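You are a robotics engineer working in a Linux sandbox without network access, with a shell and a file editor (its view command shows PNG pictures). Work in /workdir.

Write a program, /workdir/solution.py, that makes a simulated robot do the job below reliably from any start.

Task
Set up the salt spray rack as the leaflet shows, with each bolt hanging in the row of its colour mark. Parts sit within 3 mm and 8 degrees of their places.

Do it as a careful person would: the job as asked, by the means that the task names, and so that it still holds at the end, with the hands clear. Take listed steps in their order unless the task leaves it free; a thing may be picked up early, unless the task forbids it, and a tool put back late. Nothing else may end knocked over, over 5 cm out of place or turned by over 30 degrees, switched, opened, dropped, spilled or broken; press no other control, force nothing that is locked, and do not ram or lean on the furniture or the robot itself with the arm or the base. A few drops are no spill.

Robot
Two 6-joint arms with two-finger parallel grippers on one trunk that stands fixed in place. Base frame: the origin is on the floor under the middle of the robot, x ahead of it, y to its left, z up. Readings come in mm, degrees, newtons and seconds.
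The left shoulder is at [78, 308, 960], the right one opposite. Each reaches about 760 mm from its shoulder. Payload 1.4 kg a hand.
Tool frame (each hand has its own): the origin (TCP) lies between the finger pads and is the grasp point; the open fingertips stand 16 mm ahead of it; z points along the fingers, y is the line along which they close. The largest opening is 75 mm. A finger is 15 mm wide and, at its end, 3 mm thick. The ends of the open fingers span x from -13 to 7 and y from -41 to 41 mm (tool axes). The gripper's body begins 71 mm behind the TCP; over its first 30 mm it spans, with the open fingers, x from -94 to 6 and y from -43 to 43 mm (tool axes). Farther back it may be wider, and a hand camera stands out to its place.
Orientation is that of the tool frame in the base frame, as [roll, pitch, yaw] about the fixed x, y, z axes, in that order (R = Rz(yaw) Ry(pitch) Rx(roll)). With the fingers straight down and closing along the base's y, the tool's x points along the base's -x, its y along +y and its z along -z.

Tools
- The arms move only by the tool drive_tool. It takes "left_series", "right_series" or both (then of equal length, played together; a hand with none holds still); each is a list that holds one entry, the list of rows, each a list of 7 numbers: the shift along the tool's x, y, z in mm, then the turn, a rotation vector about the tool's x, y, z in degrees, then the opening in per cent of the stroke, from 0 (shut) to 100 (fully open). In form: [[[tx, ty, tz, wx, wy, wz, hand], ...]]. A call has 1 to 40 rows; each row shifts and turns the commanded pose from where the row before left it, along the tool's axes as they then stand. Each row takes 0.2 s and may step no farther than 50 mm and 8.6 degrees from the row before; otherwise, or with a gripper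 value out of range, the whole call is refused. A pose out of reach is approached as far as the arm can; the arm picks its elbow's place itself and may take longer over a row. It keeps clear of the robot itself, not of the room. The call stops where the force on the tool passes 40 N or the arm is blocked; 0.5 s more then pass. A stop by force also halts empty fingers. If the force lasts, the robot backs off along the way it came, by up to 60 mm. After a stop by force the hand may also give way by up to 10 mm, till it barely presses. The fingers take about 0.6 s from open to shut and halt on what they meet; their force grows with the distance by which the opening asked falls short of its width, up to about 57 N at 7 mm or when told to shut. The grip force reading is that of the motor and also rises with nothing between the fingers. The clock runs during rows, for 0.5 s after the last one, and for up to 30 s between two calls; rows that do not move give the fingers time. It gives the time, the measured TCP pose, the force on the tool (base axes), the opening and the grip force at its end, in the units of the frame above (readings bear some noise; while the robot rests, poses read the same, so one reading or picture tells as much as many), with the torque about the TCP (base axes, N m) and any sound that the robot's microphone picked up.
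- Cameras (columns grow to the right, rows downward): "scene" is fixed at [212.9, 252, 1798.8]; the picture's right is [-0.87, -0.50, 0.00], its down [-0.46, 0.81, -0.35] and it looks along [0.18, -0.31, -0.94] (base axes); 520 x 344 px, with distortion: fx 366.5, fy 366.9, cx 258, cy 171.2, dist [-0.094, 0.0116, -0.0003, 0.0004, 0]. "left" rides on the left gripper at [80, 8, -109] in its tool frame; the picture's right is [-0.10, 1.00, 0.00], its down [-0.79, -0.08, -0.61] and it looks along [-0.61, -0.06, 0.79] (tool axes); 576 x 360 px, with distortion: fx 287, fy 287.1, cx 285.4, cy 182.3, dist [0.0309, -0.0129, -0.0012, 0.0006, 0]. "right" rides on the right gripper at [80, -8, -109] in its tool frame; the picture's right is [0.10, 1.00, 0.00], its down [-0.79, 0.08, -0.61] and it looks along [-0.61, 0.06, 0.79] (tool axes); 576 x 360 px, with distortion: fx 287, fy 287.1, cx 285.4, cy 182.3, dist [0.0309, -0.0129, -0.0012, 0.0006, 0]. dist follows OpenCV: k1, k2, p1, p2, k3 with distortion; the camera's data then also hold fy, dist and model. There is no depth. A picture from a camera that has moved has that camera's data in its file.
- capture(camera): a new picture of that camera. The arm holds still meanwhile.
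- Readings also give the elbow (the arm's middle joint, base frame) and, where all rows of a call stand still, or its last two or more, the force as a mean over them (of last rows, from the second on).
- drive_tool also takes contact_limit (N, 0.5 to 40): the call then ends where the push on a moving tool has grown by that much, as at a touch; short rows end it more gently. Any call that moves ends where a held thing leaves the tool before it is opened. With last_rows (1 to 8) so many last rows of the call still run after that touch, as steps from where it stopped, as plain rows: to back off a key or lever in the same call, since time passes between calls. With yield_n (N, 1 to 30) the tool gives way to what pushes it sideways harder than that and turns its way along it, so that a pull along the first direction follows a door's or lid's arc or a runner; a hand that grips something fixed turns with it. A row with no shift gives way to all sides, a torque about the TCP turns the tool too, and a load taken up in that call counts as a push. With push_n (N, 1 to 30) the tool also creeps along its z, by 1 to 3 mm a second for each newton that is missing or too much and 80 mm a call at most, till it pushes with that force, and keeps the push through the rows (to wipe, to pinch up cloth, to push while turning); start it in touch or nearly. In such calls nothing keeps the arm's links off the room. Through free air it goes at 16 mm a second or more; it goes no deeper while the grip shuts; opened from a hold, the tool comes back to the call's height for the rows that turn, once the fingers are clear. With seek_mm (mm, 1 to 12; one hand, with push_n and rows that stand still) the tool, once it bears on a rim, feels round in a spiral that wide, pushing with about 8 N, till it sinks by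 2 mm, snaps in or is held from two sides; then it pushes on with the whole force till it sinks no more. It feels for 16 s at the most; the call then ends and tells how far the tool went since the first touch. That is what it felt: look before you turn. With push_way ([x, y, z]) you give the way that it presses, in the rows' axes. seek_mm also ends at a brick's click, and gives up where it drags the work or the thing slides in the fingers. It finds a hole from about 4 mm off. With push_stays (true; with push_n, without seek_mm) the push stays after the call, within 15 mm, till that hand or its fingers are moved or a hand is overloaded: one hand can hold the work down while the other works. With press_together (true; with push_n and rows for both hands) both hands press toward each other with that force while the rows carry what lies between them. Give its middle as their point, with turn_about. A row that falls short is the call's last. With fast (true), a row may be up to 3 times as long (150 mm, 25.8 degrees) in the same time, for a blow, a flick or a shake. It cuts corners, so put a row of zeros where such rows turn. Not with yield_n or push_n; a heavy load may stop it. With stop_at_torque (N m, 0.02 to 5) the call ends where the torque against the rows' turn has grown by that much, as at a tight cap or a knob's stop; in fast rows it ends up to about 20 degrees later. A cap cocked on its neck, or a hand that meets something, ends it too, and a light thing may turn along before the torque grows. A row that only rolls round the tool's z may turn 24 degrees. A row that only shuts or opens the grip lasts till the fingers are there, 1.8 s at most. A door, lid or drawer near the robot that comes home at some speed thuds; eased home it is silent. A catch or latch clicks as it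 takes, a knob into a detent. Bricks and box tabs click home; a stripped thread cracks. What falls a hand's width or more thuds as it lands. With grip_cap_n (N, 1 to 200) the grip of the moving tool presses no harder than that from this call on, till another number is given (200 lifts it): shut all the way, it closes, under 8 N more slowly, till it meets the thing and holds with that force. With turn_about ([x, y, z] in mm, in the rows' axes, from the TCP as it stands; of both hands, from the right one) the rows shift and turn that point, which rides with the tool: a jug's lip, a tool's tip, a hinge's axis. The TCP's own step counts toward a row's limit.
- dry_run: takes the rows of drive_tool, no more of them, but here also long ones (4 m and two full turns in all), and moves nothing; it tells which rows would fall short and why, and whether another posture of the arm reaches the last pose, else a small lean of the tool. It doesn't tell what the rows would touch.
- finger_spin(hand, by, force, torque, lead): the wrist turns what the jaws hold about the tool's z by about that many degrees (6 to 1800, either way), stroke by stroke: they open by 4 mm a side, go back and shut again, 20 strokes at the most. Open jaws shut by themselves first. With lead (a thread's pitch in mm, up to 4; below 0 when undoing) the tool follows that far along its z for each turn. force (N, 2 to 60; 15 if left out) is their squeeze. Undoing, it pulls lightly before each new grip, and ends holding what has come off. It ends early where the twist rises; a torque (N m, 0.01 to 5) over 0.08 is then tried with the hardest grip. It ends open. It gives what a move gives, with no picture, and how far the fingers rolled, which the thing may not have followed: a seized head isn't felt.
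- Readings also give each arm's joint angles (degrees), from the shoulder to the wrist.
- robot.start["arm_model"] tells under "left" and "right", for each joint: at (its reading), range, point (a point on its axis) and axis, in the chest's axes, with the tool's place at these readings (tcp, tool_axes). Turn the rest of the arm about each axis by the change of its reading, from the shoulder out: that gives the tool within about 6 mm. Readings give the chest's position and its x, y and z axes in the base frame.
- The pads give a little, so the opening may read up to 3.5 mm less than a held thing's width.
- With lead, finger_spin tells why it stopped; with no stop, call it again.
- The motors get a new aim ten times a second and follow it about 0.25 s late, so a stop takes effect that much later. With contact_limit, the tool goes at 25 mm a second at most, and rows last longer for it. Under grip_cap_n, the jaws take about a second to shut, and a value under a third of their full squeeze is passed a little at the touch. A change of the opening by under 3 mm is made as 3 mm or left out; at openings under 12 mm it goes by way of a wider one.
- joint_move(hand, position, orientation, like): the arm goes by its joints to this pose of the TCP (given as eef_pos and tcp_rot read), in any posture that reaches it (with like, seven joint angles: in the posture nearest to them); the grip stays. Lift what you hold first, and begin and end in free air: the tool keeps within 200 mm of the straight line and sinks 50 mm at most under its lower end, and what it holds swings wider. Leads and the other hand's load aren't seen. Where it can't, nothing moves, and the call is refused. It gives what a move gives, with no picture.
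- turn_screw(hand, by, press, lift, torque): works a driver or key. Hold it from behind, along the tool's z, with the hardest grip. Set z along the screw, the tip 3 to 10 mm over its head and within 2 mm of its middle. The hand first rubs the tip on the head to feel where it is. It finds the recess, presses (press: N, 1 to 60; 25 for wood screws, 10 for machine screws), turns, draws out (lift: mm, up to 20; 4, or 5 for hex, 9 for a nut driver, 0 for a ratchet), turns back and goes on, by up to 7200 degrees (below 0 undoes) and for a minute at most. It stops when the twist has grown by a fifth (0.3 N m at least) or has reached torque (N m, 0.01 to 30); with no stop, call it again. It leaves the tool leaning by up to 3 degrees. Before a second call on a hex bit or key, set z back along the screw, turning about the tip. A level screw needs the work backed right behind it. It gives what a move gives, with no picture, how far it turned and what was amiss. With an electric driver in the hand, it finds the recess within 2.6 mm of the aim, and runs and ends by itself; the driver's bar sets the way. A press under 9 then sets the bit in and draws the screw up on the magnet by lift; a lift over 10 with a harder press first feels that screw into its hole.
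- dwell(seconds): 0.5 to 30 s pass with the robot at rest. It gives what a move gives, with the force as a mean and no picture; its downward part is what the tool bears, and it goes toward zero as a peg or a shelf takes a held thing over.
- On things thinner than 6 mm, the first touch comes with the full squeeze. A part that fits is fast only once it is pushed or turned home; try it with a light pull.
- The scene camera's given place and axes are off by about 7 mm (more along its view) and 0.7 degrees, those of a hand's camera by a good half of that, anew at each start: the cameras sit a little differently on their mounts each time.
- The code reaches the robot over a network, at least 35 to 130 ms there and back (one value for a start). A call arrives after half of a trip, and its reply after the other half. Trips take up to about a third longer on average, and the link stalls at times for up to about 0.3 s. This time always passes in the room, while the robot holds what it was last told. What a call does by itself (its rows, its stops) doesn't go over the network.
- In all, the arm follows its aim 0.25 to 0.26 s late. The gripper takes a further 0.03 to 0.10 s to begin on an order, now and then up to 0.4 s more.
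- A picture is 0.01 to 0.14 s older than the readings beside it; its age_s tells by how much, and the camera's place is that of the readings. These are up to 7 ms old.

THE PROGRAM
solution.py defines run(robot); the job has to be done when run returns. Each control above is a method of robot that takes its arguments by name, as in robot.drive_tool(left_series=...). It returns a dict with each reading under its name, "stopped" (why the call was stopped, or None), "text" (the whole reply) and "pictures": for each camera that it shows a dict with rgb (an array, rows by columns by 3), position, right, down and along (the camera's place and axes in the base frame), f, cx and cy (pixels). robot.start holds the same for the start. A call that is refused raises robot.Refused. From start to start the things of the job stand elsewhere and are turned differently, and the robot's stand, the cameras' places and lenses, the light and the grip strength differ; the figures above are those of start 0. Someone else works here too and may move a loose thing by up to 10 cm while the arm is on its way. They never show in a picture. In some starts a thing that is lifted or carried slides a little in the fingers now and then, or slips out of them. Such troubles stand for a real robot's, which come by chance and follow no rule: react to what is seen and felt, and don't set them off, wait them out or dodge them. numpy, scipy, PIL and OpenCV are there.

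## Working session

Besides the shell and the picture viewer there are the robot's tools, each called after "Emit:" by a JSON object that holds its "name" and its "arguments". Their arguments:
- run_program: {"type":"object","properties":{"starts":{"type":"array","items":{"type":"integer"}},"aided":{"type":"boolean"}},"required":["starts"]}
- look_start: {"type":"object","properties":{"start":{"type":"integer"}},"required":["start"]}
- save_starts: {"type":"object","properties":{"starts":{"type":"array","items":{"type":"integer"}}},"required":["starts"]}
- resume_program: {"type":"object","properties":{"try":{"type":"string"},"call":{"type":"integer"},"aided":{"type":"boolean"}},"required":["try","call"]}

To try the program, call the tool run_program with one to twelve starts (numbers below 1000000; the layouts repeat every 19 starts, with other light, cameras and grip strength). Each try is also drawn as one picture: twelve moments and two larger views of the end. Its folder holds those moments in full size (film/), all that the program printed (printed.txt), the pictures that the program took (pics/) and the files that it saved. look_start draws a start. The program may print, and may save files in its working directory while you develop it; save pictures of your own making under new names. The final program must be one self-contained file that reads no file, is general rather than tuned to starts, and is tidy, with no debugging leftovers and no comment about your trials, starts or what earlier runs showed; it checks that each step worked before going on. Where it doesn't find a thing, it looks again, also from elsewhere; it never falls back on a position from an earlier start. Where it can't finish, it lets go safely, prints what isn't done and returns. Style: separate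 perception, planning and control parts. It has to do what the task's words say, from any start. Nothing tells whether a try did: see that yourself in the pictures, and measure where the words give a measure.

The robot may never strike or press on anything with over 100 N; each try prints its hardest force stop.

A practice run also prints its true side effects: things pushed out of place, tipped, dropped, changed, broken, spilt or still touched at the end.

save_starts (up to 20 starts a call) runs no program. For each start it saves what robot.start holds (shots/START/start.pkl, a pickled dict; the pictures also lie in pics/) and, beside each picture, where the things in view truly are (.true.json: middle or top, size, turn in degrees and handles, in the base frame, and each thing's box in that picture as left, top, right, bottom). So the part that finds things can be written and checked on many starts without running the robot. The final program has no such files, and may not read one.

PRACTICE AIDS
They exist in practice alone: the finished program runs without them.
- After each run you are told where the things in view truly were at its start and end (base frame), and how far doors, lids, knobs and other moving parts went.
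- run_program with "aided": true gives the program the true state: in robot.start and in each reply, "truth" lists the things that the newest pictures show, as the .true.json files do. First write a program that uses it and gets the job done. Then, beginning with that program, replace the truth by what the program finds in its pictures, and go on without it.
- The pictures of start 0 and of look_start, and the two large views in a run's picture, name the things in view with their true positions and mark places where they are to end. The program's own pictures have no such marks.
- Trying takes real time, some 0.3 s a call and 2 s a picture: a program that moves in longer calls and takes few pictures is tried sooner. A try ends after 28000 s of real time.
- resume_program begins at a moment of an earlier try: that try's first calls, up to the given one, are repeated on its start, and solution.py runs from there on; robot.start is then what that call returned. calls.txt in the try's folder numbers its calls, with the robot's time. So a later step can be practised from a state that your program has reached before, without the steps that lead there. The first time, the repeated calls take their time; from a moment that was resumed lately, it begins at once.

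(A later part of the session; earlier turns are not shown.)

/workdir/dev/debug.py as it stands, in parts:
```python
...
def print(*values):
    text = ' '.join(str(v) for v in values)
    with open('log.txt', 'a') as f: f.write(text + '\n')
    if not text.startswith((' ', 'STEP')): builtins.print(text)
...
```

View /workdir/runs/035_start219/film.png

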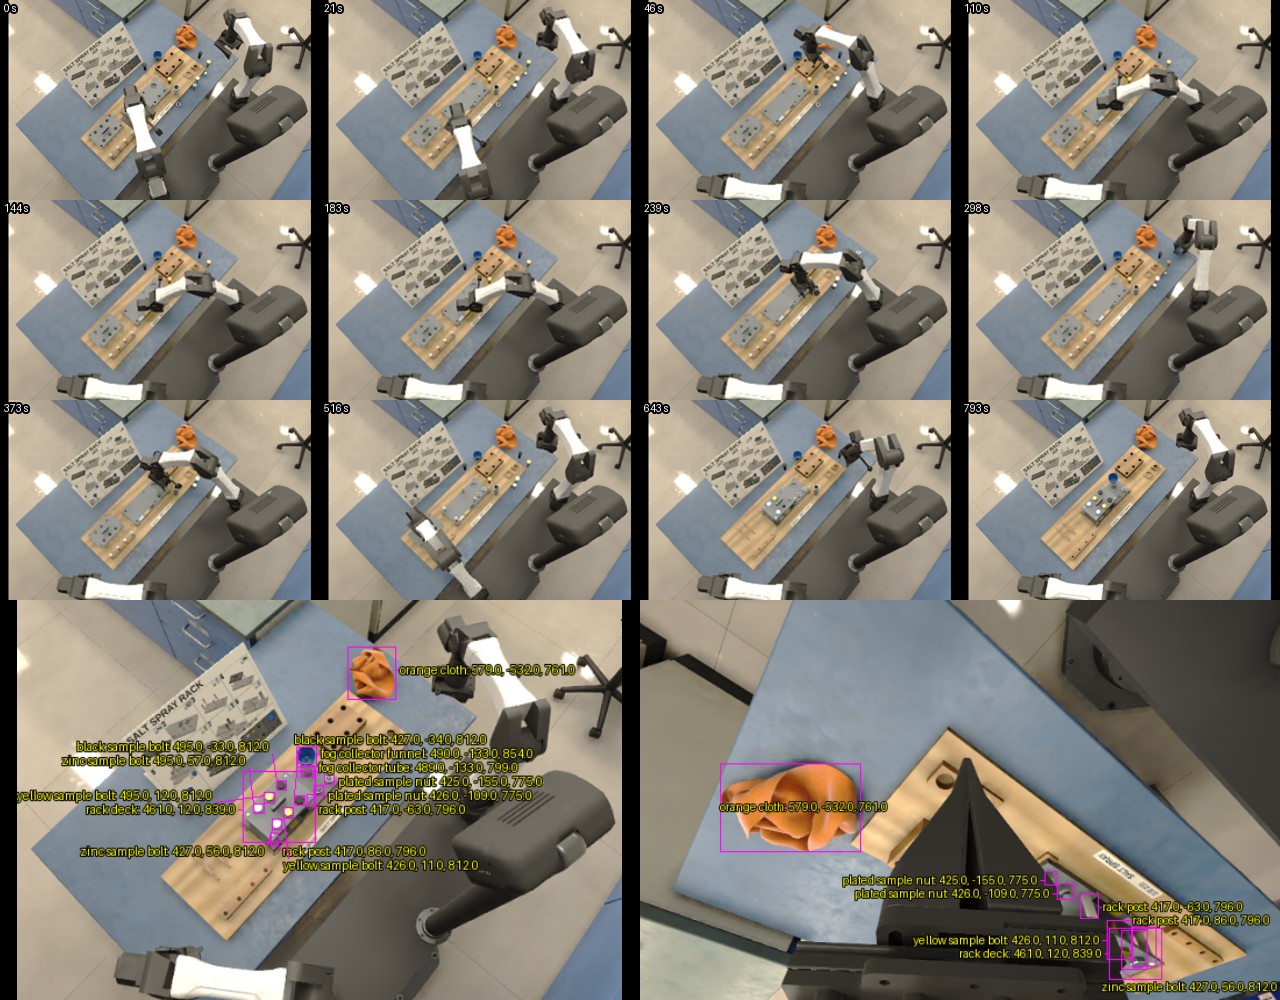

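```bash
cd /workdir && ls runs/035_start219 runs/035_start219/film && ls runs/035_start219/pics | tail -12
```

```text
runs/035_start219:
calls.txt
film
film.png
pics
printed.txt
solution.py

runs/035_start219/film:
00_0s.png
01_21s.png
02_46s.png
03_110s.png
04_144s.png
05_183s.png
06_239s.png
07_298s.png
08_373s.png
09_516s.png
10_643s.png
11_793s.png
515_right.json
515_right.png
520_right.json
520_right.png
523_right.json
523_right.png
525_right.json
525_right.png
527_right.json
527_right.png
529_right.json
529_right.png
```

```bash
cd /workdir && python - <<'E'
import glob,cv2,numpy as np,json
fs=sorted(glob.glob('runs/035_start219/pics/*.png'))
print(len(fs)); print([f.split('/')[-1] for f in fs[-14:]])
ims=[cv2.imread(f) for f in fs[-6:]]
ims=[cv2.resize(i,(576,360)) for i in ims]
cv2.imwrite('v/a.png',np.vstack([np.hstack(ims[i:i+2]) for i in (0,2,4)]))
E
```

```text
168
['489_right.png', '493_right.png', '495_right.png', '498_right.png', '504_right.png', '506_right.png', '510_right.png', '512_right.png', '515_right.png', '520_right.png', '523_right.png', '525_right.png', '527_right.png', '529_right.png']
```

View /workdir/v/a.png

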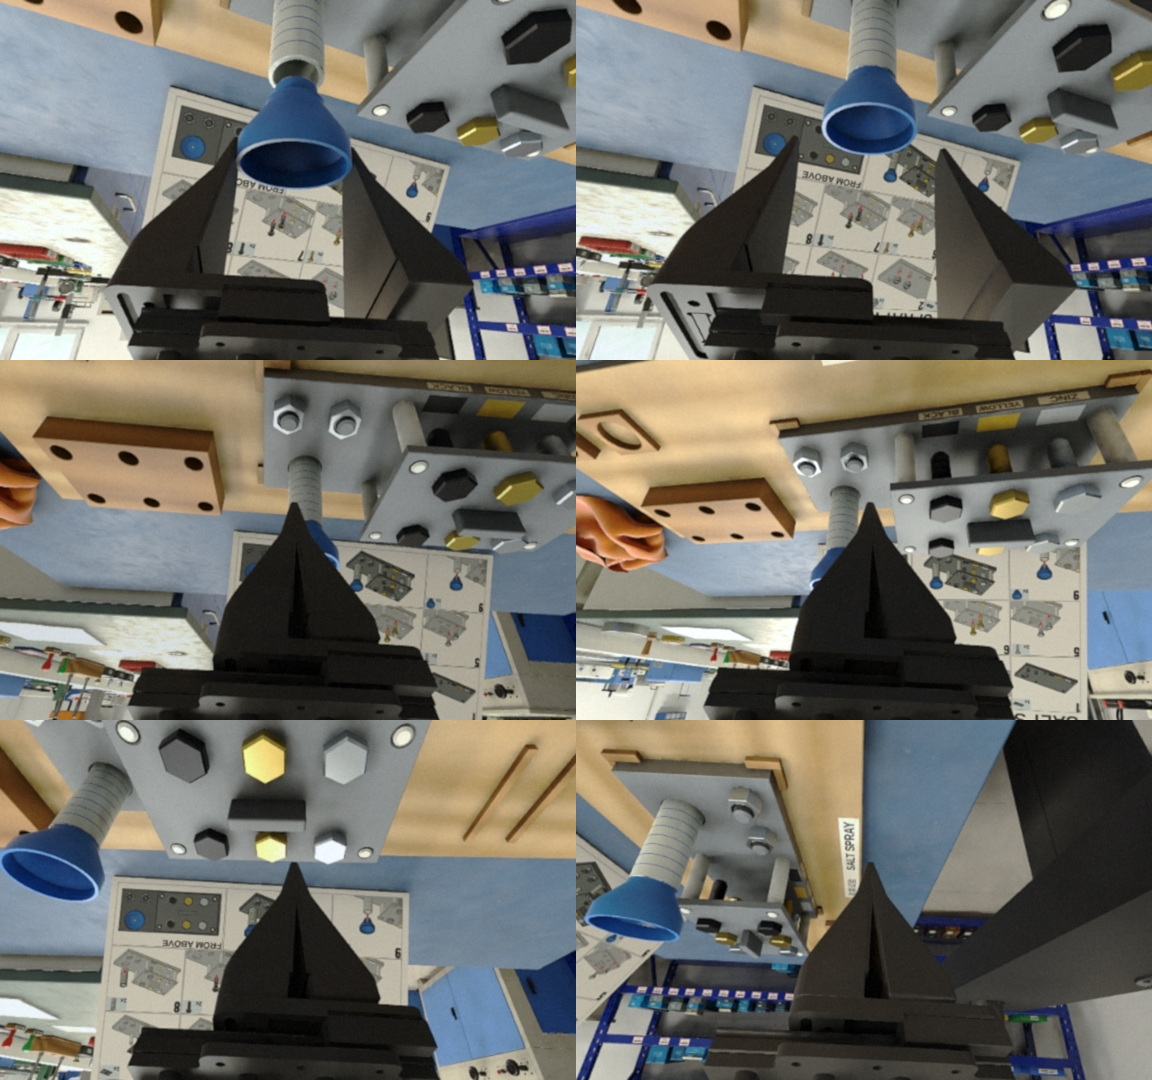

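Emit:
{"name": "run_program", "arguments": {"starts": [225,226,227,228,229,230]}}

```text
start 225: the program ran to its end; ended at 604 s after 387 calls; force stops 0; side effects: none; picture: runs/036_start225/film.png
truly, at the start (base frame, mm): plated sample nut middle [371.0, -352.0, 754.0], turned 17.0 degrees; plated sample nut middle [390.0, -85.0, 759.0], turned -147.0 degrees; rack post middle [430.0, 365.0, 792.0], turned -90.0 degrees; rack post middle [430.0, 313.0, 792.0], turned -90.0 degrees; rack post middle [430.0, 261.0, 792.0], turned -90.0 degrees; rack post middle [430.0, 209.0, 792.0], turned -90.0 degrees; rack deck middle [560.0, 290.0, 775.0], turned -90.0 degrees; zinc sample bolt middle [677.0, -152.0, 770.0], turned 108.0 degrees; zinc sample bolt middle [359.0, -245.0, 770.0], turned -166.0 degrees; yellow sample bolt middle [668.0, -85.0, 770.0], turned -122.0 degrees; yellow sample bolt middle [621.0, -344.0, 782.0], turned -155.0 degrees; black sample bolt middle [619.0, -244.0, 782.0], turned 100.0 degrees; black sample bolt middle [409.0, -152.0, 782.0], turned 2.0 degrees; fog collector tube middle [697.0, -292.0, 756.0], turned -91.0 degrees; fog collector funnel middle [469.0, -424.0, 764.0], turned 166.0 degrees; salt spray rack base middle [510.0, 15.0, 770.0], turned -90.0 degrees
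truly, at the end (base frame, mm): plated sample nut middle [475.0, -104.0, 775.0], turned 150.0 degrees; plated sample nut middle [475.0, -59.0, 775.0], turned 90.0 degrees; rack post middle [555.0, 137.0, 796.0], turned -120.0 degrees; rack post middle [467.0, -13.0, 796.0], turned -121.0 degrees; rack post middle [467.0, 137.0, 796.0], turned -105.0 degrees; rack post middle [555.0, -13.0, 796.0], turned -105.0 degrees; rack deck middle [511.0, 62.0, 839.0], turned -90.0 degrees; zinc sample bolt middle [477.0, 107.0, 812.0], turned 150.0 degrees; zinc sample bolt middle [545.0, 106.0, 812.0], turned -151.0 degrees; yellow sample bolt middle [477.0, 61.0, 812.0], turned -87.0 degrees; yellow sample bolt middle [546.0, 62.0, 812.0], turned -150.0 degrees; black sample bolt middle [545.0, 16.0, 812.0], turned 151.0 degrees; black sample bolt middle [477.0, 16.0, 812.0], turned 31.0 degrees; fog collector tube middle [538.0, -83.0, 799.0], turned -147.0 degrees; fog collector funnel middle [538.0, -84.0, 854.0], turned -150.0 degrees
Trouble with a yellow bolt: the hand does not fit where the bolt is to go
The rack is set up.

start 226: the program ran to its end; ended at 539 s after 321 calls; force stops 0; side effects: none; picture: runs/036_start226/film.png
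truly, at the start (base frame, mm): plated sample nut middle [603.0, -161.0, 759.0], turned -115.0 degrees; plated sample nut middle [651.0, -251.0, 753.0], turned -1.0 degrees; rack post middle [430.0, 315.0, 792.0], turned -90.0 degrees; rack post middle [430.0, 263.0, 792.0], turned -90.0 degrees; rack post middle [430.0, 211.0, 792.0], turned -90.0 degrees; rack post middle [430.0, 159.0, 792.0], turned -90.0 degrees; rack deck middle [560.0, 240.0, 775.0], turned -90.0 degrees; zinc sample bolt middle [345.0, -174.0, 770.0], turned -171.0 degrees; yellow sample bolt middle [682.0, -151.0, 770.0], turned -2.0 degrees; yellow sample bolt middle [449.0, -474.0, 770.0], turned 113.0 degrees; black sample bolt middle [392.0, -140.0, 782.0], turned -81.0 degrees; black sample bolt middle [342.0, -376.0, 770.0], turned 31.0 degrees; fog collector tube middle [669.0, -324.0, 782.0], turned -133.0 degrees; fog collector funnel middle [348.0, -263.0, 764.0], turned 71.0 degrees; salt spray rack work board middle [510.0, -35.0, 761.0], turned -90.0 degrees; salt spray rack base middle [510.0, -35.0, 770.0], turned -90.0 degrees
truly, at the end (base frame, mm): plated sample nut middle [475.0, -109.0, 775.0], turned -150.0 degrees; plated sample nut middle [473.0, -152.0, 775.0], turned -35.0 degrees; rack post middle [466.0, -63.0, 796.0], turned -135.0 degrees; rack post middle [467.0, 87.0, 796.0], turned -119.0 degrees; rack post middle [554.0, 88.0, 796.0], turned -104.0 degrees; rack post middle [554.0, -63.0, 796.0], turned -120.0 degrees; rack deck middle [510.0, 12.0, 839.0], turned -90.0 degrees; zinc sample bolt middle [544.0, 57.0, 812.0], turned -147.0 degrees; zinc sample bolt middle [476.0, 57.0, 812.0], turned -88.0 degrees; yellow sample bolt middle [476.0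, 12.0, 812.0], turned 32.0 degrees; yellow sample bolt middle [544.0, 12.0, 812.0], turned 150.0 degrees; black sample bolt middle [544.0, -33.0, 812.0], turned -32.0 degrees; black sample bolt middle [476.0, -32.0, 812.0], turned 91.0 degrees; fog collector tube middle [538.0, -133.0, 799.0], turned -117.0 degrees; fog collector funnel middle [539.0, -133.0, 854.0], turned 72.0 degrees
The rack is set up.

start 227: the program ran to its end; ended at 619 s after 357 calls; force stops 0; side effects: none; picture: runs/036_start227/film.png
truly, at the start (base frame, mm): plated sample nut middle [362.0, -297.0, 759.0], turned 77.0 degrees; plated sample nut middle [594.0, -377.0, 747.0], turned 162.0 degrees; rack post middle [330.0, 265.0, 792.0], turned -90.0 degrees; rack post middle [330.0, 213.0, 792.0], turned -90.0 degrees; rack post middle [330.0, 161.0, 792.0], turned -90.0 degrees; rack post middle [330.0, 109.0, 792.0], turned -90.0 degrees; rack deck middle [460.0, 190.0, 775.0], turned -90.0 degrees; zinc sample bolt middle [237.0, -230.0, 770.0], turned 30.0 degrees; zinc sample bolt middle [519.0, -278.0, 782.0], turned 159.0 degrees; yellow sample bolt middle [494.0, -435.0, 782.0], turned 107.0 degrees; yellow sample bolt middle [255.0, -336.0, 770.0], turned 31.0 degrees; black sample bolt middle [610.0, -345.0, 750.0], turned 102.0 degrees; black sample bolt middle [584.0, -428.0, 770.0], turned 83.0 degrees; fog collector tube middle [241.0, -458.0, 782.0], turned 31.0 degrees; fog collector funnel middle [335.0, -445.0, 778.0], turned -90.0 degrees; salt spray rack base middle [410.0, -85.0, 770.0], turned -90.0 degrees
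truly, at the end (base frame, mm): plated sample nut middle [375.0, -159.0, 775.0], turned 90.0 degrees; plated sample nut middle [375.0, -204.0, 775.0], turned 91.0 degrees; rack post middle [366.0, 37.0, 796.0], turned -122.0 degrees; rack post middle [366.0, -113.0, 796.0], turned -135.0 degrees; rack post middle [454.0, 37.0, 796.0], turned -90.0 degrees; rack post middle [454.0, -113.0, 796.0], turned -121.0 degrees; rack deck middle [410.0, -38.0, 839.0], turned -90.0 degrees; zinc sample bolt middle [375.0, 7.0, 812.0], turned 150.0 degrees; zinc sample bolt middle [444.0, 6.0, 812.0], turned -149.0 degrees; yellow sample bolt middle [444.0, -38.0, 812.0], turned 147.0 degrees; yellow sample bolt middle [377.0, -39.0, 812.0], turned 30.0 degrees; black sample bolt middle [376.0, -83.0, 812.0], turned 91.0 degrees; black sample bolt middle [444.0, -84.0, 812.0], turned 91.0 degrees; fog collector tube middle [438.0, -183.0, 799.0], turned 90.0 degrees; fog collector funnel middle [439.0, -183.0, 854.0], turned -44.0 degrees; orange cloth middle [529.0, -582.0, 761.0], its own corners [[596.0, -555.0, 757.0], [576.0, -667.0, 762.0], [583.0, -611.0, 792.0], [492.0, -496.0, 741.0]], 22% lying open
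The rack is set up.

start 228: the program ran to its end; ended at 603 s after 370 calls; force stops 0; side effects: none; picture: runs/036_start228/film.png
truly, at the start (base frame, mm): plated sample nut middle [679.0, -213.0, 747.0], turned 103.0 degrees; plated sample nut middle [578.0, -465.0, 759.0], turned -10.0 degrees; rack post middle [430.0, 265.0, 792.0], turned -90.0 degrees; rack post middle [430.0, 213.0, 792.0], turned -90.0 degrees; rack post middle [430.0, 161.0, 792.0], turned -90.0 degrees; rack post middle [430.0, 109.0, 792.0], turned -90.0 degrees; rack deck middle [560.0, 190.0, 775.0], turned -90.0 degrees; zinc sample bolt middle [633.0, -351.0, 782.0], turned 69.0 degrees; zinc sample bolt middle [477.0, -347.0, 782.0], turned 123.0 degrees; yellow sample bolt middle [365.0, -192.0, 770.0], turned -142.0 degrees; yellow sample bolt middle [458.0, -270.0, 782.0], turned -101.0 degrees; black sample bolt middle [655.0, -453.0, 770.0], turned -39.0 degrees; black sample bolt middle [363.0, -467.0, 770.0], turned -67.0 degrees; fog collector tube middle [318.0, -358.0, 756.0], turned -94.0 degrees; fog collector funnel middle [471.0, -503.0, 764.0], turned 76.0 degrees; salt spray rack base middle [510.0, -85.0, 770.0], turned -90.0 degrees
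truly, at the end (base frame, mm): plated sample nut middle [475.0, -203.0, 775.0], turned 91.0 degrees; plated sample nut middle [475.0, -159.0, 775.0], turned -30.0 degrees; rack post middle [467.0, 37.0, 796.0], turned -121.0 degrees; rack post middle [555.0, 37.0, 796.0], turned -105.0 degrees; rack post middle [467.0, -113.0, 796.0], turned -121.0 degrees; rack post middle [555.0, -113.0, 796.0], turned -104.0 degrees; rack deck middle [511.0, -38.0, 839.0], turned -90.0 degrees; zinc sample bolt middle [545.0, 7.0, 812.0], turned 151.0 degrees; zinc sample bolt middle [477.0, 6.0, 812.0], turned -149.0 degrees; yellow sample bolt middle [477.0, -39.0, 812.0], turned -89.0 degrees; yellow sample bolt middle [545.0, -38.0, 812.0], turned -89.0 degrees; black sample bolt middle [477.0, -83.0, 812.0], turned -30.0 degrees; black sample bolt middle [545.0, -84.0, 812.0], turned 32.0 degrees; fog collector tube middle [538.0, -183.0, 799.0], turned 149.0 degrees; fog collector funnel middle [538.0, -184.0, 854.0], turned 106.0 degrees
The rack is set up.

start 229: the program ran to its end; ended at 538 s after 311 calls; force stops 0; side effects: none; picture: runs/036_start229/film.png
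truly, at the start (base frame, mm): plated sample nut middle [515.0, -461.0, 759.0], turned -25.0 degrees; plated sample nut middle [356.0, -188.0, 747.0], turned -143.0 degrees; rack post middle [430.0, 265.0, 792.0], turned -90.0 degrees; rack post middle [430.0, 213.0, 792.0], turned -90.0 degrees; rack post middle [430.0, 161.0, 792.0], turned -90.0 degrees; rack post middle [430.0, 109.0, 792.0], turned -90.0 degrees; rack deck middle [560.0, 190.0, 775.0], turned -90.0 degrees; zinc sample bolt middle [353.0, -305.0, 770.0], turned -13.0 degrees; zinc sample bolt middle [679.0, -228.0, 770.0], turned 15.0 degrees; yellow sample bolt middle [467.0, -496.0, 770.0], turned 75.0 degrees; yellow sample bolt middle [694.0, -325.0, 770.0], turned -178.0 degrees; black sample bolt middle [481.0, -289.0, 782.0], turned -117.0 degrees; black sample bolt middle [412.0, -206.0, 782.0], turned 42.0 degrees; fog collector tube middle [353.0, -240.0, 782.0], turned 8.0 degrees; fog collector funnel middle [390.0, -477.0, 776.0], turned 125.0 degrees; salt spray rack work board middle [510.0, -85.0, 761.0], turned -90.0 degrees
truly, at the end (base frame, mm): plated sample nut middle [475.0, -159.0, 775.0], turned -30.0 degrees; plated sample nut middle [473.0, -203.0, 775.0], turned 30.0 degrees; rack post middle [555.0, 38.0, 796.0], turned -120.0 degrees; rack post middle [467.0, 38.0, 796.0], turned -105.0 degrees; rack post middle [466.0, -112.0, 796.0], turned -121.0 degrees; rack post middle [554.0, -113.0, 796.0], turned -121.0 degrees; rack deck middle [511.0, -38.0, 839.0], turned -90.0 degrees; zinc sample bolt middle [544.0, 7.0, 812.0], turned -32.0 degrees; zinc sample bolt middle [476.0, 8.0, 812.0], turned 90.0 degrees; yellow sample bolt middle [544.0, -38.0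, 812.0], turned 91.0 degrees; yellow sample bolt middle [477.0, -38.0, 812.0], turned -90.0 degrees; black sample bolt middle [476.0, -83.0, 812.0], turned -34.0 degrees; black sample bolt middle [544.0, -83.0, 812.0], turned 91.0 degrees; fog collector tube middle [539.0, -183.0, 799.0], turned 8.0 degrees; fog collector funnel middle [540.0, -183.0, 854.0], turned 169.0 degrees
The rack is set up.

start 230: the program ran to its end; ended at 579 s after 351 calls; force stops 0; side effects: none; picture: runs/036_start230/film.png
truly, at the start (base frame, mm): plated sample nut middle [558.0, -280.0, 747.0], turned -137.0 degrees; plated sample nut middle [392.0, -583.0, 747.0], turned -32.0 degrees; rack post middle [330.0, 215.0, 792.0], turned -90.0 degrees; rack post middle [330.0, 163.0, 792.0], turned -90.0 degrees; rack post middle [330.0, 111.0, 792.0], turned -90.0 degrees; rack post middle [330.0, 59.0, 792.0], turned -90.0 degrees; rack deck middle [460.0, 140.0, 775.0], turned -90.0 degrees; zinc sample bolt middle [259.0, -491.0, 770.0], turned 132.0 degrees; zinc sample bolt middle [338.0, -322.0, 782.0], turned -155.0 degrees; yellow sample bolt middle [254.0, -327.0, 770.0], turned 61.0 degrees; yellow sample bolt middle [536.0, -464.0, 782.0], turned 66.0 degrees; black sample bolt middle [550.0, -354.0, 770.0], turned -18.0 degrees; black sample bolt middle [250.0, -389.0, 770.0], turned -64.0 degrees; fog collector tube middle [284.0, -237.0, 794.0], turned 170.0 degrees; fog collector funnel middle [335.0, -495.0, 778.0], turned -90.0 degrees; salt spray rack base middle [410.0, -135.0, 770.0], turned -90.0 degrees
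truly, at the end (base frame, mm): plated sample nut middle [374.0, -253.0, 775.0], turned -150.0 degrees; plated sample nut middle [375.0, -208.0, 775.0], turned 90.0 degrees; rack post middle [366.0, -13.0, 796.0], turned -120.0 degrees; rack post middle [454.0, -13.0, 796.0], turned -104.0 degrees; rack post middle [366.0, -162.0, 796.0], turned -135.0 degrees; rack post middle [455.0, -163.0, 796.0], turned -120.0 degrees; rack deck middle [410.0, -88.0, 839.0], turned -90.0 degrees; zinc sample bolt middle [376.0, -43.0, 812.0], turned -150.0 degrees; zinc sample bolt middle [444.0, -43.0, 812.0], turned -150.0 degrees; yellow sample bolt middle [376.0, -88.0, 812.0], turned 31.0 degrees; yellow sample bolt middle [444.0, -88.0, 812.0], turned 90.0 degrees; black sample bolt middle [377.0, -133.0, 812.0], turned -30.0 degrees; black sample bolt middle [444.0, -132.0, 812.0], turned -32.0 degrees; fog collector tube middle [438.0, -232.0, 799.0], turned 156.0 degrees; fog collector funnel middle [438.0, -232.0, 854.0], turned -45.0 degrees; orange cloth middle [529.0, -632.0, 761.0], its own corners [[596.0, -605.0, 757.0], [576.0, -717.0, 762.0], [583.0, -661.0, 792.0], [492.0, -546.0, 741.0]], 22% lying open
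The rack is set up.
```

```bash
cd /workdir && grep -n -i "nut\|peg" src/b_models.py src/f_task.py src/h_worker.py src/i_job.py | head -70
```

```text
src/b_models.py:73:def nut_shape():
src/b_models.py:155:NUT = Kind('nut', nut_shape(), 2, 7, 60, 45, [*hexagon_grips(7), end_grip(14, 5)],
src/b_models.py:171:KINDS = (NUT, BOLT, POST, DECK, TUBE, FUNNEL)
src/f_task.py:113:    """Whether a part sits in a hole, on a pin or on pegs, where it can't turn."""
src/i_job.py:43:    return [*(Step('a nut', NUT, (x, y, BASE_Z), 20, 6) for x, y in PINS),
```

```bash
cd /workdir && python - <<'E'
import glob,cv2,numpy as np,json
ims=[]
for run in ('036_start226','036_start229'):
    fs=sorted(glob.glob(f'runs/{run}/pics/*.png'))
    ims+=[cv2.resize(cv2.imread(f),(576,360)) for f in fs[-4:-2]]
cv2.imwrite('v/a.png',cv2.resize(np.vstack([np.hstack(ims[i:i+2]) for i in (0,2)]),None,fx=1.3,fy=1.3,interpolation=cv2.INTER_CUBIC))
E
```

```text
(no output)
```

View /workdir/v/a.png

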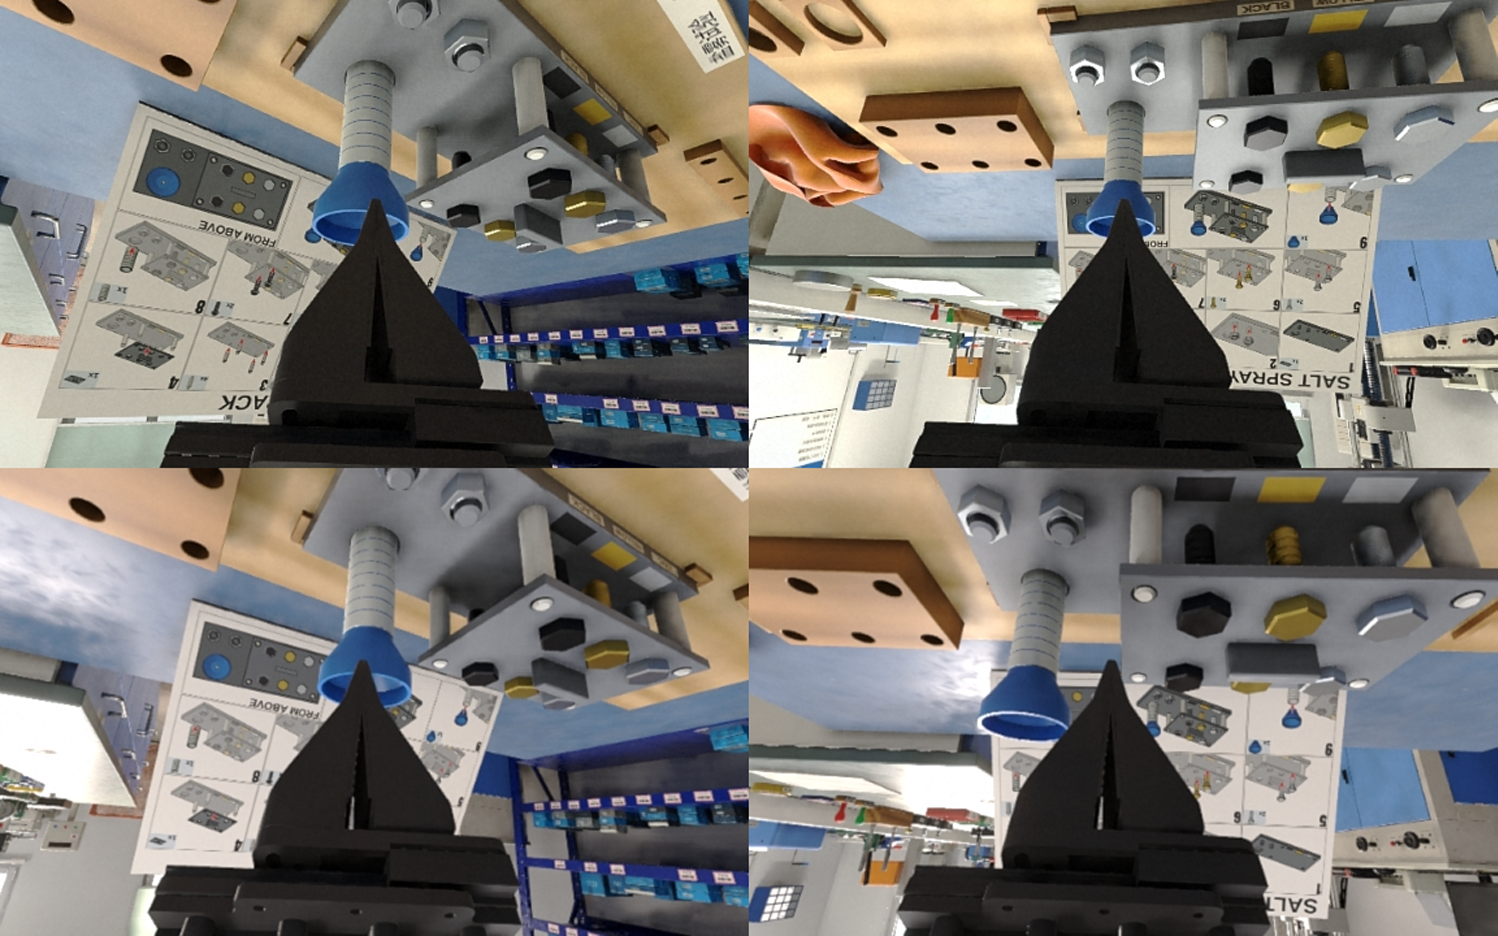

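```bash
cd /workdir && sed -n 1,180p src/b_models.py
```

```text
# ======================================================================================
# What the things of the job look like (board frame: origin under the board's middle)
# ======================================================================================

TABLE_Z, BOARD_Z, BASE_Z, BLOCK_Z, DECK_Z = 740., 752., 768., 782., 824.
TABLE = (-234., 481., -602., 602.)
BLOCK = (4.5, 100.5, -341., -189.)
BLOCK_HOLES = [(x, y) for x in (20., 85.) for y in (-205., -265., -325.)]
TUBE_SEAT, FUNNEL_SEAT = (-75., -295.), (-75., -360.)
POST_SEATS = [(-80., 194. + 52 * i) for i in range(4)]
DECK_SEAT = (50., 275., 760.)
LEAFLET_X = 200.
PINS = [(-35., -74.), (-35., -119.)]
POST_HOLES = [(44., -28.), (44., 122.), (-44., -28.), (-44., 122.)]
SOCKET = (28., -98.)
DECK_Y = 47.
ROWS = (45., 0., -45.)
MARK_X = -50.
FINISHES = ('zinc', 'yellow', 'black')
BOLT_TONES = {'zinc': vec(-.33, -.18), 'yellow': vec(.44, -.34), 'black': vec(-.32, -1.43)}
MARK_TONES = {'zinc': vec(-.3, .36), 'yellow': vec(.45, .2), 'black': vec(-.3, -.65)}


def board_shape():
    shape = Shape(10).box(-130, 130, -400, 400, TABLE_Z, BOARD_Z, foot=True)
    shape.step = 5
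    shape.box(*BLOCK, BOARD_Z, BLOCK_Z, foot=True).box(-92, -68, 181, 363, BOARD_Z, 764, foot=True)
    for x, y in BLOCK_HOLES:
        shape.ring(8.7, BLOCK_Z, x, y)
    for (x, y), half, radius, top in ((TUBE_SEAT, 22, 17.1, 760), (FUNNEL_SEAT, 18.5, 12.7, 766)):
        shape.box(x - half, x + half, y - half, y + half, BOARD_Z, top, foot=True).ring(radius, top, x, y)
    for x in (-1, 1):
        for y in (-1, 1):
            shape.box(60.5 * x, 68 * x, 120 * y, 148 * y, BOARD_Z, 758)
            shape.box(40 * x, 68 * x, 140.5 * y, 148 * y, BOARD_Z, 758)
    return shape.box(-127, -107, -85, 85, BOARD_Z - 1, BOARD_Z + .1)


def table_shape():
    return Shape(16).box(*TABLE, TABLE_Z - 30, TABLE_Z)


def leaflet_shape(half=210.):
    """The leaflet on its stand; the origin lies under the middle of its lower edge."""
    side = ((0, TABLE_Z), (0, 746), (148, 1002), (152, 1000), (170, TABLE_Z))
    shape = Shape(12).solid([(x, y, z) for y in (-half, half) for x, z in side])
    return shape.loop([(0, -half, 746), (0, half, 746), (148, half, 1002), (148, -half, 1002)])


def base_shape():
    shape = Shape(4).box(-60, 60, -140, 140, BOARD_Z, BASE_Z, foot=True).ring(16.7, BASE_Z, *SOCKET)
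    for x, y in POST_HOLES:
        shape.ring(5.1, BASE_Z, x, y)
    for x, y in PINS:
        shape.cone(6.1, BASE_Z, 6.1, 788, x, y).ring(6.1, 788, x, y)
    for row in ROWS:
        shape.patch(MARK_X - 7, MARK_X + 7, DECK_Y + row - 15, DECK_Y + row + 15, BASE_Z)
    return shape


def deck_shape():
    shape = Shape(4).box(-56, 56, -87, 87, 0, 8, foot=True).box(-4.8, 4.8, -24.7, 24.7, 8, 30, foot=True)
    for side in (-1, 1):
        for y in (-75, 75):
            shape.ring(5.4, 8, 44 * side, y)
        for y in ROWS:
            shape.ring(8.4, 8, 34 * side, y)
    return shape


def nut_shape():
    return Shape(3).prism(circle(13.6, 14.1, 6), 0, foot=True).ring(9, 14.1).ring(9, 0)


def bolt_shape():
    return Shape(3).prism(circle(13.8, 59.8, 6), 50.8, foot=True).cone(7.8, 0, 7.8, 50.8).ring(7.4, 2)


def post_shape():
    shape = Shape(3).cone(5, 0, 5, 9.7).cone(7.9, 9.7, 7.9, 66).cone(5, 66, 5, 75.4)
    return shape.ring(4.9, .2).ring(7.9, 9.7).ring(7.9, 66).ring(4.9, 75.4)


def tube_shape():
    return Shape(4).cone(16.1, 0, 16.1, 84.8).ring(16.1, 0).ring(16.1, 84.8).ring(13.2, 84.8)


def funnel_shape():
    shape = Shape(4).cone(11.2, 0, 11.2, 8.8).cone(14.2, 8.8, 28, 36.8).cone(28, 36.8, 28, 48)
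    return shape.ring(11.2, 0).ring(14.2, 8.8).ring(28, 48).ring(25.9, 48)


def pinches(turns, costs, height, width, place=11.):
    """Ways to pinch a part at a height on its axis, with that point so far ahead of the TCP (place):
    the tool's turns and positions in the part's frame, the widths held and the costs."""
    return turns, height * UP - turns @ vec(-1.5, 0, place), np.full(len(turns), width), costs + np.zeros(len(turns))


def side_grip(height, width, cost=0., spin=0., place=11.):
    """The fingers close across the part's axis. A long part is best not held with its axis toward the camera."""
    pitches = np.arange(-180, 180, 5)
    costs = cost + np.minimum(abs(pitches) / 40, 2) ** 2 + 7 * (height > 50) * np.exp(-((pitches + 30) / 24) ** 2)
    return pinches(tool_turn(spin, pitches), costs, height, width, place)


def hexagon_grips(height):
    return [side_grip(height, 27.7 * np.cos(np.radians(30 - abs(spin))), cost, spin)
            for spin, cost in ((0, 0), (15, 3), (-15, 3), (30, 2.5))]


def end_grip(length, cost):
    """The fingers close along the axis of a part with a hexagon."""
    spins, banks = np.meshgrid(np.arange(0, 60, 5), (-90, 90))
    return pinches(tool_turn(spins.ravel(), 0, banks.ravel()), cost, length / 2, length)


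def attitude(heading, tilt=0., spin=0.):
    return Rotation.from_euler('ZYZ', (heading, tilt, spin), degrees=True).as_matrix()


class Kind:
    """A sort of part, with its axis along z.

    period: the turn about its axis after which it looks the same (0 if it is round); force: how hard it is gripped;
    poises: the tilts at which it rests on level ground; leans: further (tilt, spin) in which it may come to rest;
    falls: (tilt, poise) such that it drops into the poise when let go at the tilt; reversible: its ends are alike;
    echoes: shifts along its axis at which a printed ring passes for an end."""

    def __init__(self, name, shape, count, middle, period, force, grips, poises, leans=(), falls=(),
                 reversible=False, echoes=()):
        self.name, self.shape, self.count, self.middle = name, shape, count, vec(0, 0, middle)
        self.period, self.force, self.poises, self.falls, self.echoes = period, force, vec(*poises), falls, echoes
        self.skin = np.vstack([shape.points] + [
            circle(r, z, 14, x, y) for r0, z0, r1, z1, x, y in shape.cones
            for r, z in np.linspace((r0, z0), (r1, z1), 2 + int((z1 - z0) / 8))])
        self.length = self.skin[:, 2].max()
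        turns, places, widths, costs = joined(grips)
        x, y, z = np.moveaxis(Pose(turns, places).inv()(self.skin), -1, 0)
        swept = (z < FINGER_TIP + 1) & (x < 7) & (x > finger_back(z, FULL_FLARE) - 1)
        free = ~(swept & ((abs(y) > widths[:, None] / 2 + 1.5) | (z < -55))).any(1)
        self.holds, self.widths, self.costs = Pose(turns, places)[free], widths[free], costs[free]
        step = np.clip(400 / norm(self.skin - self.middle).max(), 6, 20)
        self.rests = [attitude(heading, tilt, spin) for tilt, spin in [*((tilt, 30) for tilt in poises), *leans]
                      for heading in np.arange(0, 360 if tilt % 180 else period or 1, step)]
        self.slants = [attitude(heading, tilt, spin) for tilt in range(13, 90 if reversible else 170, 13)
                       for heading in np.arange(0, 360, step / np.sin(np.radians(tilt)))
                       for spin in range(0, period or 1, 30)]
        turns = np.array([attitude(spin, tilt) for tilt in (0, 180)[:1 + reversible]
                          for spin in range(0, 360, period or 15)])
        self.alike = Pose(turns, self.middle - turns @ self.middle)


NUT = Kind('nut', nut_shape(), 2, 7, 60, 45, [*hexagon_grips(7), end_grip(14, 5)],
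           (0, 90), [(20, 30), (38, 0), (38, 30), (60, 30)], [(25, 0), (45, 0)], reversible=True)
BOLT = Kind('bolt', bolt_shape(), 6, 36, 60, 200,
            [*hexagon_grips(55), end_grip(60, 9),
             *(side_grip(z, 15.6, 4, spin) for z in (18, 38) for spin in (0, 20, 40))],
            (0, 85, 180), [(72, 30), (90, 30), (99, 30)], [(105, 85)])
POST = Kind('post', post_shape(), 4, 37.7, 0, 200,
            [side_grip(58, 16, place=6), side_grip(58, 16, 1), side_grip(38, 16, 4)],
            (0, 90), [(78, 0)], reversible=True)
DECK = Kind('deck', deck_shape(), 1, 4, 180, 200, [side_grip(20, 50, place=8), side_grip(20, 10, 0, 90, 8)], (0,))
TUBE = Kind('tube', tube_shape(), 1, 42.5, 0, 20,
            [side_grip(72, 32, place=6), side_grip(72, 32, .5),
             side_grip(45, 32, 2, place=6), side_grip(14, 32, 4, place=6)],
            (0, 90, 180), [(tilt, 0) for tilt in (25, 38, 50, 64, 80, 100, 115, 130)], [(105, 90)], echoes=(-9, 9))
FUNNEL = Kind('funnel', funnel_shape(), 1, 28, 0, 12, [side_grip(43, 56)],
              (0, 66, 180), [(52, 0), (80, 0)], [(100, 66)])
KINDS = (NUT, BOLT, POST, DECK, TUBE, FUNNEL)


class Part(Body):
    """A part of the rack; a bolt also has a finish.

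    studied: it was searched for and found in its old place; snug: it stands in a hole that leaves it no play."""

    def __init__(self, kind, pose, finish=None):
        super().__init__(kind.shape, pose)
```

```bash
cd /workdir && cat src/i_job.py
```

```text
# ======================================================================================
# The job
# ======================================================================================

class Step:
    """One part of the rack: its kind and finish, and where it belongs in the base's frame."""

    def __init__(self, name, kind, place, depth, slide=0., finish=None, rests_on=None):
        self.name, self.kind, self.place, self.depth, self.slide = name, kind, place, depth, slide
        self.finish, self.rests_on = finish, rests_on
        self.tries = self.failures = 0
        self.passed = False

    def suits(self, part):
        return part.kind is self.kind and part.finish == self.finish

    def nominal(self, world):
        return Site(world.base, Pose(None, self.place), self.depth, self.slide)

    def part(self, world):
        """The part that sits in this step's place, if any. The first tries have to meet narrower limits."""
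        limits = (3, 6.2) if self.passed or self.tries > 4 else (2.7, 4)
        return next((part for part in world.parts
                     if self.suits(part) and (self.nominal(world).error(part) < limits).all()), None)

    def site(self, world):
        """The place, tied to the part that carries it."""
        site, carrier = self.nominal(world), self.rests_on and self.rests_on.part(world)
        if carrier is None:
            return site
        seat = self.rests_on.nominal(world).pose
        spins = carrier.pose @ carrier.kind.alike
        carrier.pose = spins[norm(turn_of(spins.R @ seat.R.T)).argmin()]
        return Site(carrier, seat.inv() @ site.pose, self.depth, self.slide)


def leaflet_steps(rows):
    """The steps in the leaflet's order; rows tells the row that is marked for each finish."""
    deck = Step('the deck', DECK, (0, DECK_Y, DECK_Z), 10)
    tube = Step('the collector tube', TUBE, (*SOCKET, BASE_Z - 11), 11)
    return [*(Step('a nut', NUT, (x, y, BASE_Z), 20, 6) for x, y in PINS),
            *(Step('a post', POST, (x, y, BASE_Z - 10), 10) for x, y in POST_HOLES), deck,
            *(Step(f'a {finish} bolt', BOLT, (x, DECK_Y + rows[finish], DECK_Z - 42.3), 50, 8, finish, deck)
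              for finish in FINISHES for x in (34, -34)),
            tube, Step('the funnel', FUNNEL, (*SOCKET, 830.5), 11, rests_on=tube)]


class Job:
    """Finds the things, and brings them to their places one after the other."""

    TRIES = 24

    def __init__(self, robot, board):
        self.world = World(board)
        self.workers = [Worker(robot, name, self.world) for name in ('left', 'right')]
        self.steps = []
        self.rng = np.random.default_rng(2)

    def take_turn(self, worker):
        """Gives the work place to one arm."""
        for other in self.workers:
            if other is not worker:
                other.park()
        return worker

    def survey(self, worker, area, limit, near=330.):
        """Views of an area (x0, x1, y0, y1 in the board's frame)."""
        targets = self.world.board(grid(*area, 0, 30).reshape(-1, 3))
        targets[:, 2] = np.clip(15 - self.world.relief().gap(targets), 775, 850)
        return self.take_turn(worker).survey(targets, limit, near)

    def berths(self):
        """Parts, posed in all the holes and seats in which one may have come to sit."""
        seats = [(kind, (*hole, BOARD_Z)) for kind in (BOLT, POST) for hole in BLOCK_HOLES]
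        seats += [(POST, (*seat, BOARD_Z + 2)) for seat in POST_SEATS]
        seats += [(DECK, DECK_SEAT), (TUBE, (*TUBE_SEAT, BOARD_Z)), (FUNNEL, (*FUNNEL_SEAT, BOARD_Z))]
        return ([Part(step.kind, step.site(self.world).pose) for step in self.steps]
                + [Part(kind, self.world.board @ Pose(None, place)) for kind, place in seats])

    def digest(self, views, hints):
        """Checks the known parts against the views and looks for the missing ones; keeps so many new hints."""
        world = self.world
        roofed = any(step.kind is DECK and step.part(world) for step in self.steps)
        world.audit(views, [part for part in world.parts if not (roofed and part.kind is POST)])
        doubts = world.discover(views, self.berths(), thorough=bool(self.steps))
        if world.missing():
            world.follow_up(doubts, hints)
        else:
            world.hints, world.followed = [], []

    def look_around(self):
        left, right = self.workers
        for worker in self.workers:
            worker.park()
            worker.calibrate()
        views, rows = [], None
        for _ in range(3):
            views += self.survey(left, (-100, 160, -100, 380), 4) + self.survey(right, (-190, 190, -520, -40), 8)
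            self.digest(views, 2)
            rows = self.world.read_marks(views)
            if rows and self.world.leaflet:
                break
        if not rows:
            raise Trouble('the colour marks do not show')
        self.steps = leaflet_steps(rows)

    def search(self):
        """Looks at the first hint or, if there is none, all over the table and next again where a part was lost."""
        world, (left, right) = self.world, self.workers
        if world.hints:
            place, reach = world.hints.pop(0)
            print('  search', place, reach)  # DEBUG
            x, y, _ = world.board.inv()(place)
            area = (x - reach, x + reach, y - reach, y + reach)
            self.digest(self.survey(left if y > 60 else right, area, 5, 190 + .7 * reach), int(reach == WIDE))
        else:
            self.digest(self.survey(left, (-220, 200, -40, 560), 6) + self.survey(right, (-220, 200, -580, 40), 10), 2)
            world.hints += [(part.middle, WIDE) for part in world.lost[-1:]]

    def plan(self, step, parts, loose):
        """The next carry for a step: of a loose part that is in its place, else of one of these parts,
        else, if none can be gripped, of a loose neighbour."""
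        def whim(count):
            return self.rng.uniform(0, min(4 * step.failures, 12), count)

        trackers, site = [worker.tracker for worker in self.workers], step.site(self.world)
        blockers = [part for part in loose if site.is_blocked(step.kind, part)]
        strays = [part for part in blockers if part not in parts or len(blockers) > 1]
        parts = [part for part in parts if part in blockers] or parts
        neighbours = [other for other in loose if other.kind is not DECK
                      and any(0 < norm(other.middle - part.middle) < 90 for part in parts)]
        for choice, goal in ((strays, None), (parts, site), (neighbours, None)):
            hops = [hop for hop in (plan_hop(self.world, trackers, part, goal, whim) for part in choice) if hop]
            if hops:
                return min(hops, key=lambda hop: hop.cost)
        self.world.hints += [(part.middle, WIDE) for part in (strays + parts)[:1]]
        raise Trouble(f'there is no way to grip {step.name}')

    def work_on(self, step):
        """One search or one carry toward getting a step done."""
        world = self.world
        placed = [other.part(world) for other in self.steps]
        loose = [part for part in world.parts if part not in placed]
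        parts = [part for part in loose if step.suits(part)]
        blockers = [part for part in loose + world.lost if step.nominal(world).is_blocked(step.kind, part)]
        if any(part in world.lost for part in blockers):
            parts = []
        if world.hints or not parts and all(part in world.lost or step.suits(part) for part in blockers):
            return self.search()
        hop = self.plan(step, parts, loose)
        worker = self.take_turn(next(worker for worker in self.workers if worker.tracker is hop.tracker))
        try:
            worker.pick(hop)
            worker.put(hop.site)
        except SETBACKS as trouble:
            self.note_failure(step, trouble)
        worker.recover()

    def note_failure(self, step, trouble):
        print(f'Trouble with {step.name}: {trouble}')
        step.failures += 1

    def undone(self):
        for step in self.steps:
            step.passed = step.part(self.world) is not None
        return [step for step in self.steps if not step.passed]

    def build(self):
        """Works on the first step that is not done, till all are."""
        while self.undone():
            step = self.undone()[0]
            step.tries += 1
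            if step.tries > self.TRIES:
                raise Trouble(f'too many tries for {step.name}')
            print('STEP', step.name, step.place, 'try', step.tries)  # DEBUG
            if step.failures > 11: raise Trouble('debug cap')  # DEBUG
            try:
                self.work_on(step)
            except SETBACKS as trouble:
                self.note_failure(step, trouble)

    def run(self):
        try:
            self.look_around()
            for _ in range(3):
                self.build()
                self.digest(self.survey(self.workers[1], (-60, 60, -130, 130), 4, 240), 0)
                if not self.undone():
                    break
        except Exception as error:  # whatever ends the work, the hands are still emptied and parked
            print('Giving up:', repr(error))
            import traceback; print(traceback.format_exc())  # DEBUG
        for worker in self.workers:
            try:
                worker.recover()
                worker.park()
            except SETBACKS as trouble:
                print(f'The {worker.arm.name} hand is not parked: {trouble}')
        for step in self.undone():
            print('Not done:', step.name)
        print('The rack is set up.' if self.steps and not self.undone() else 'The rack is not finished.')


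def run(robot):
    """Finds the board, in the scene's picture or else in the hands' pictures, and does the job."""
    remember_truth(robot)  # DEBUG
    board = None
    for camera in ('scene', 'scene', 'right', 'left'):
        board = board or find_board(View(robot.capture(camera=camera)['pictures'][camera]))
    if board is None:
        print('The rack is not begun: its board does not show.')
    else:
        Job(robot, board).run()
```

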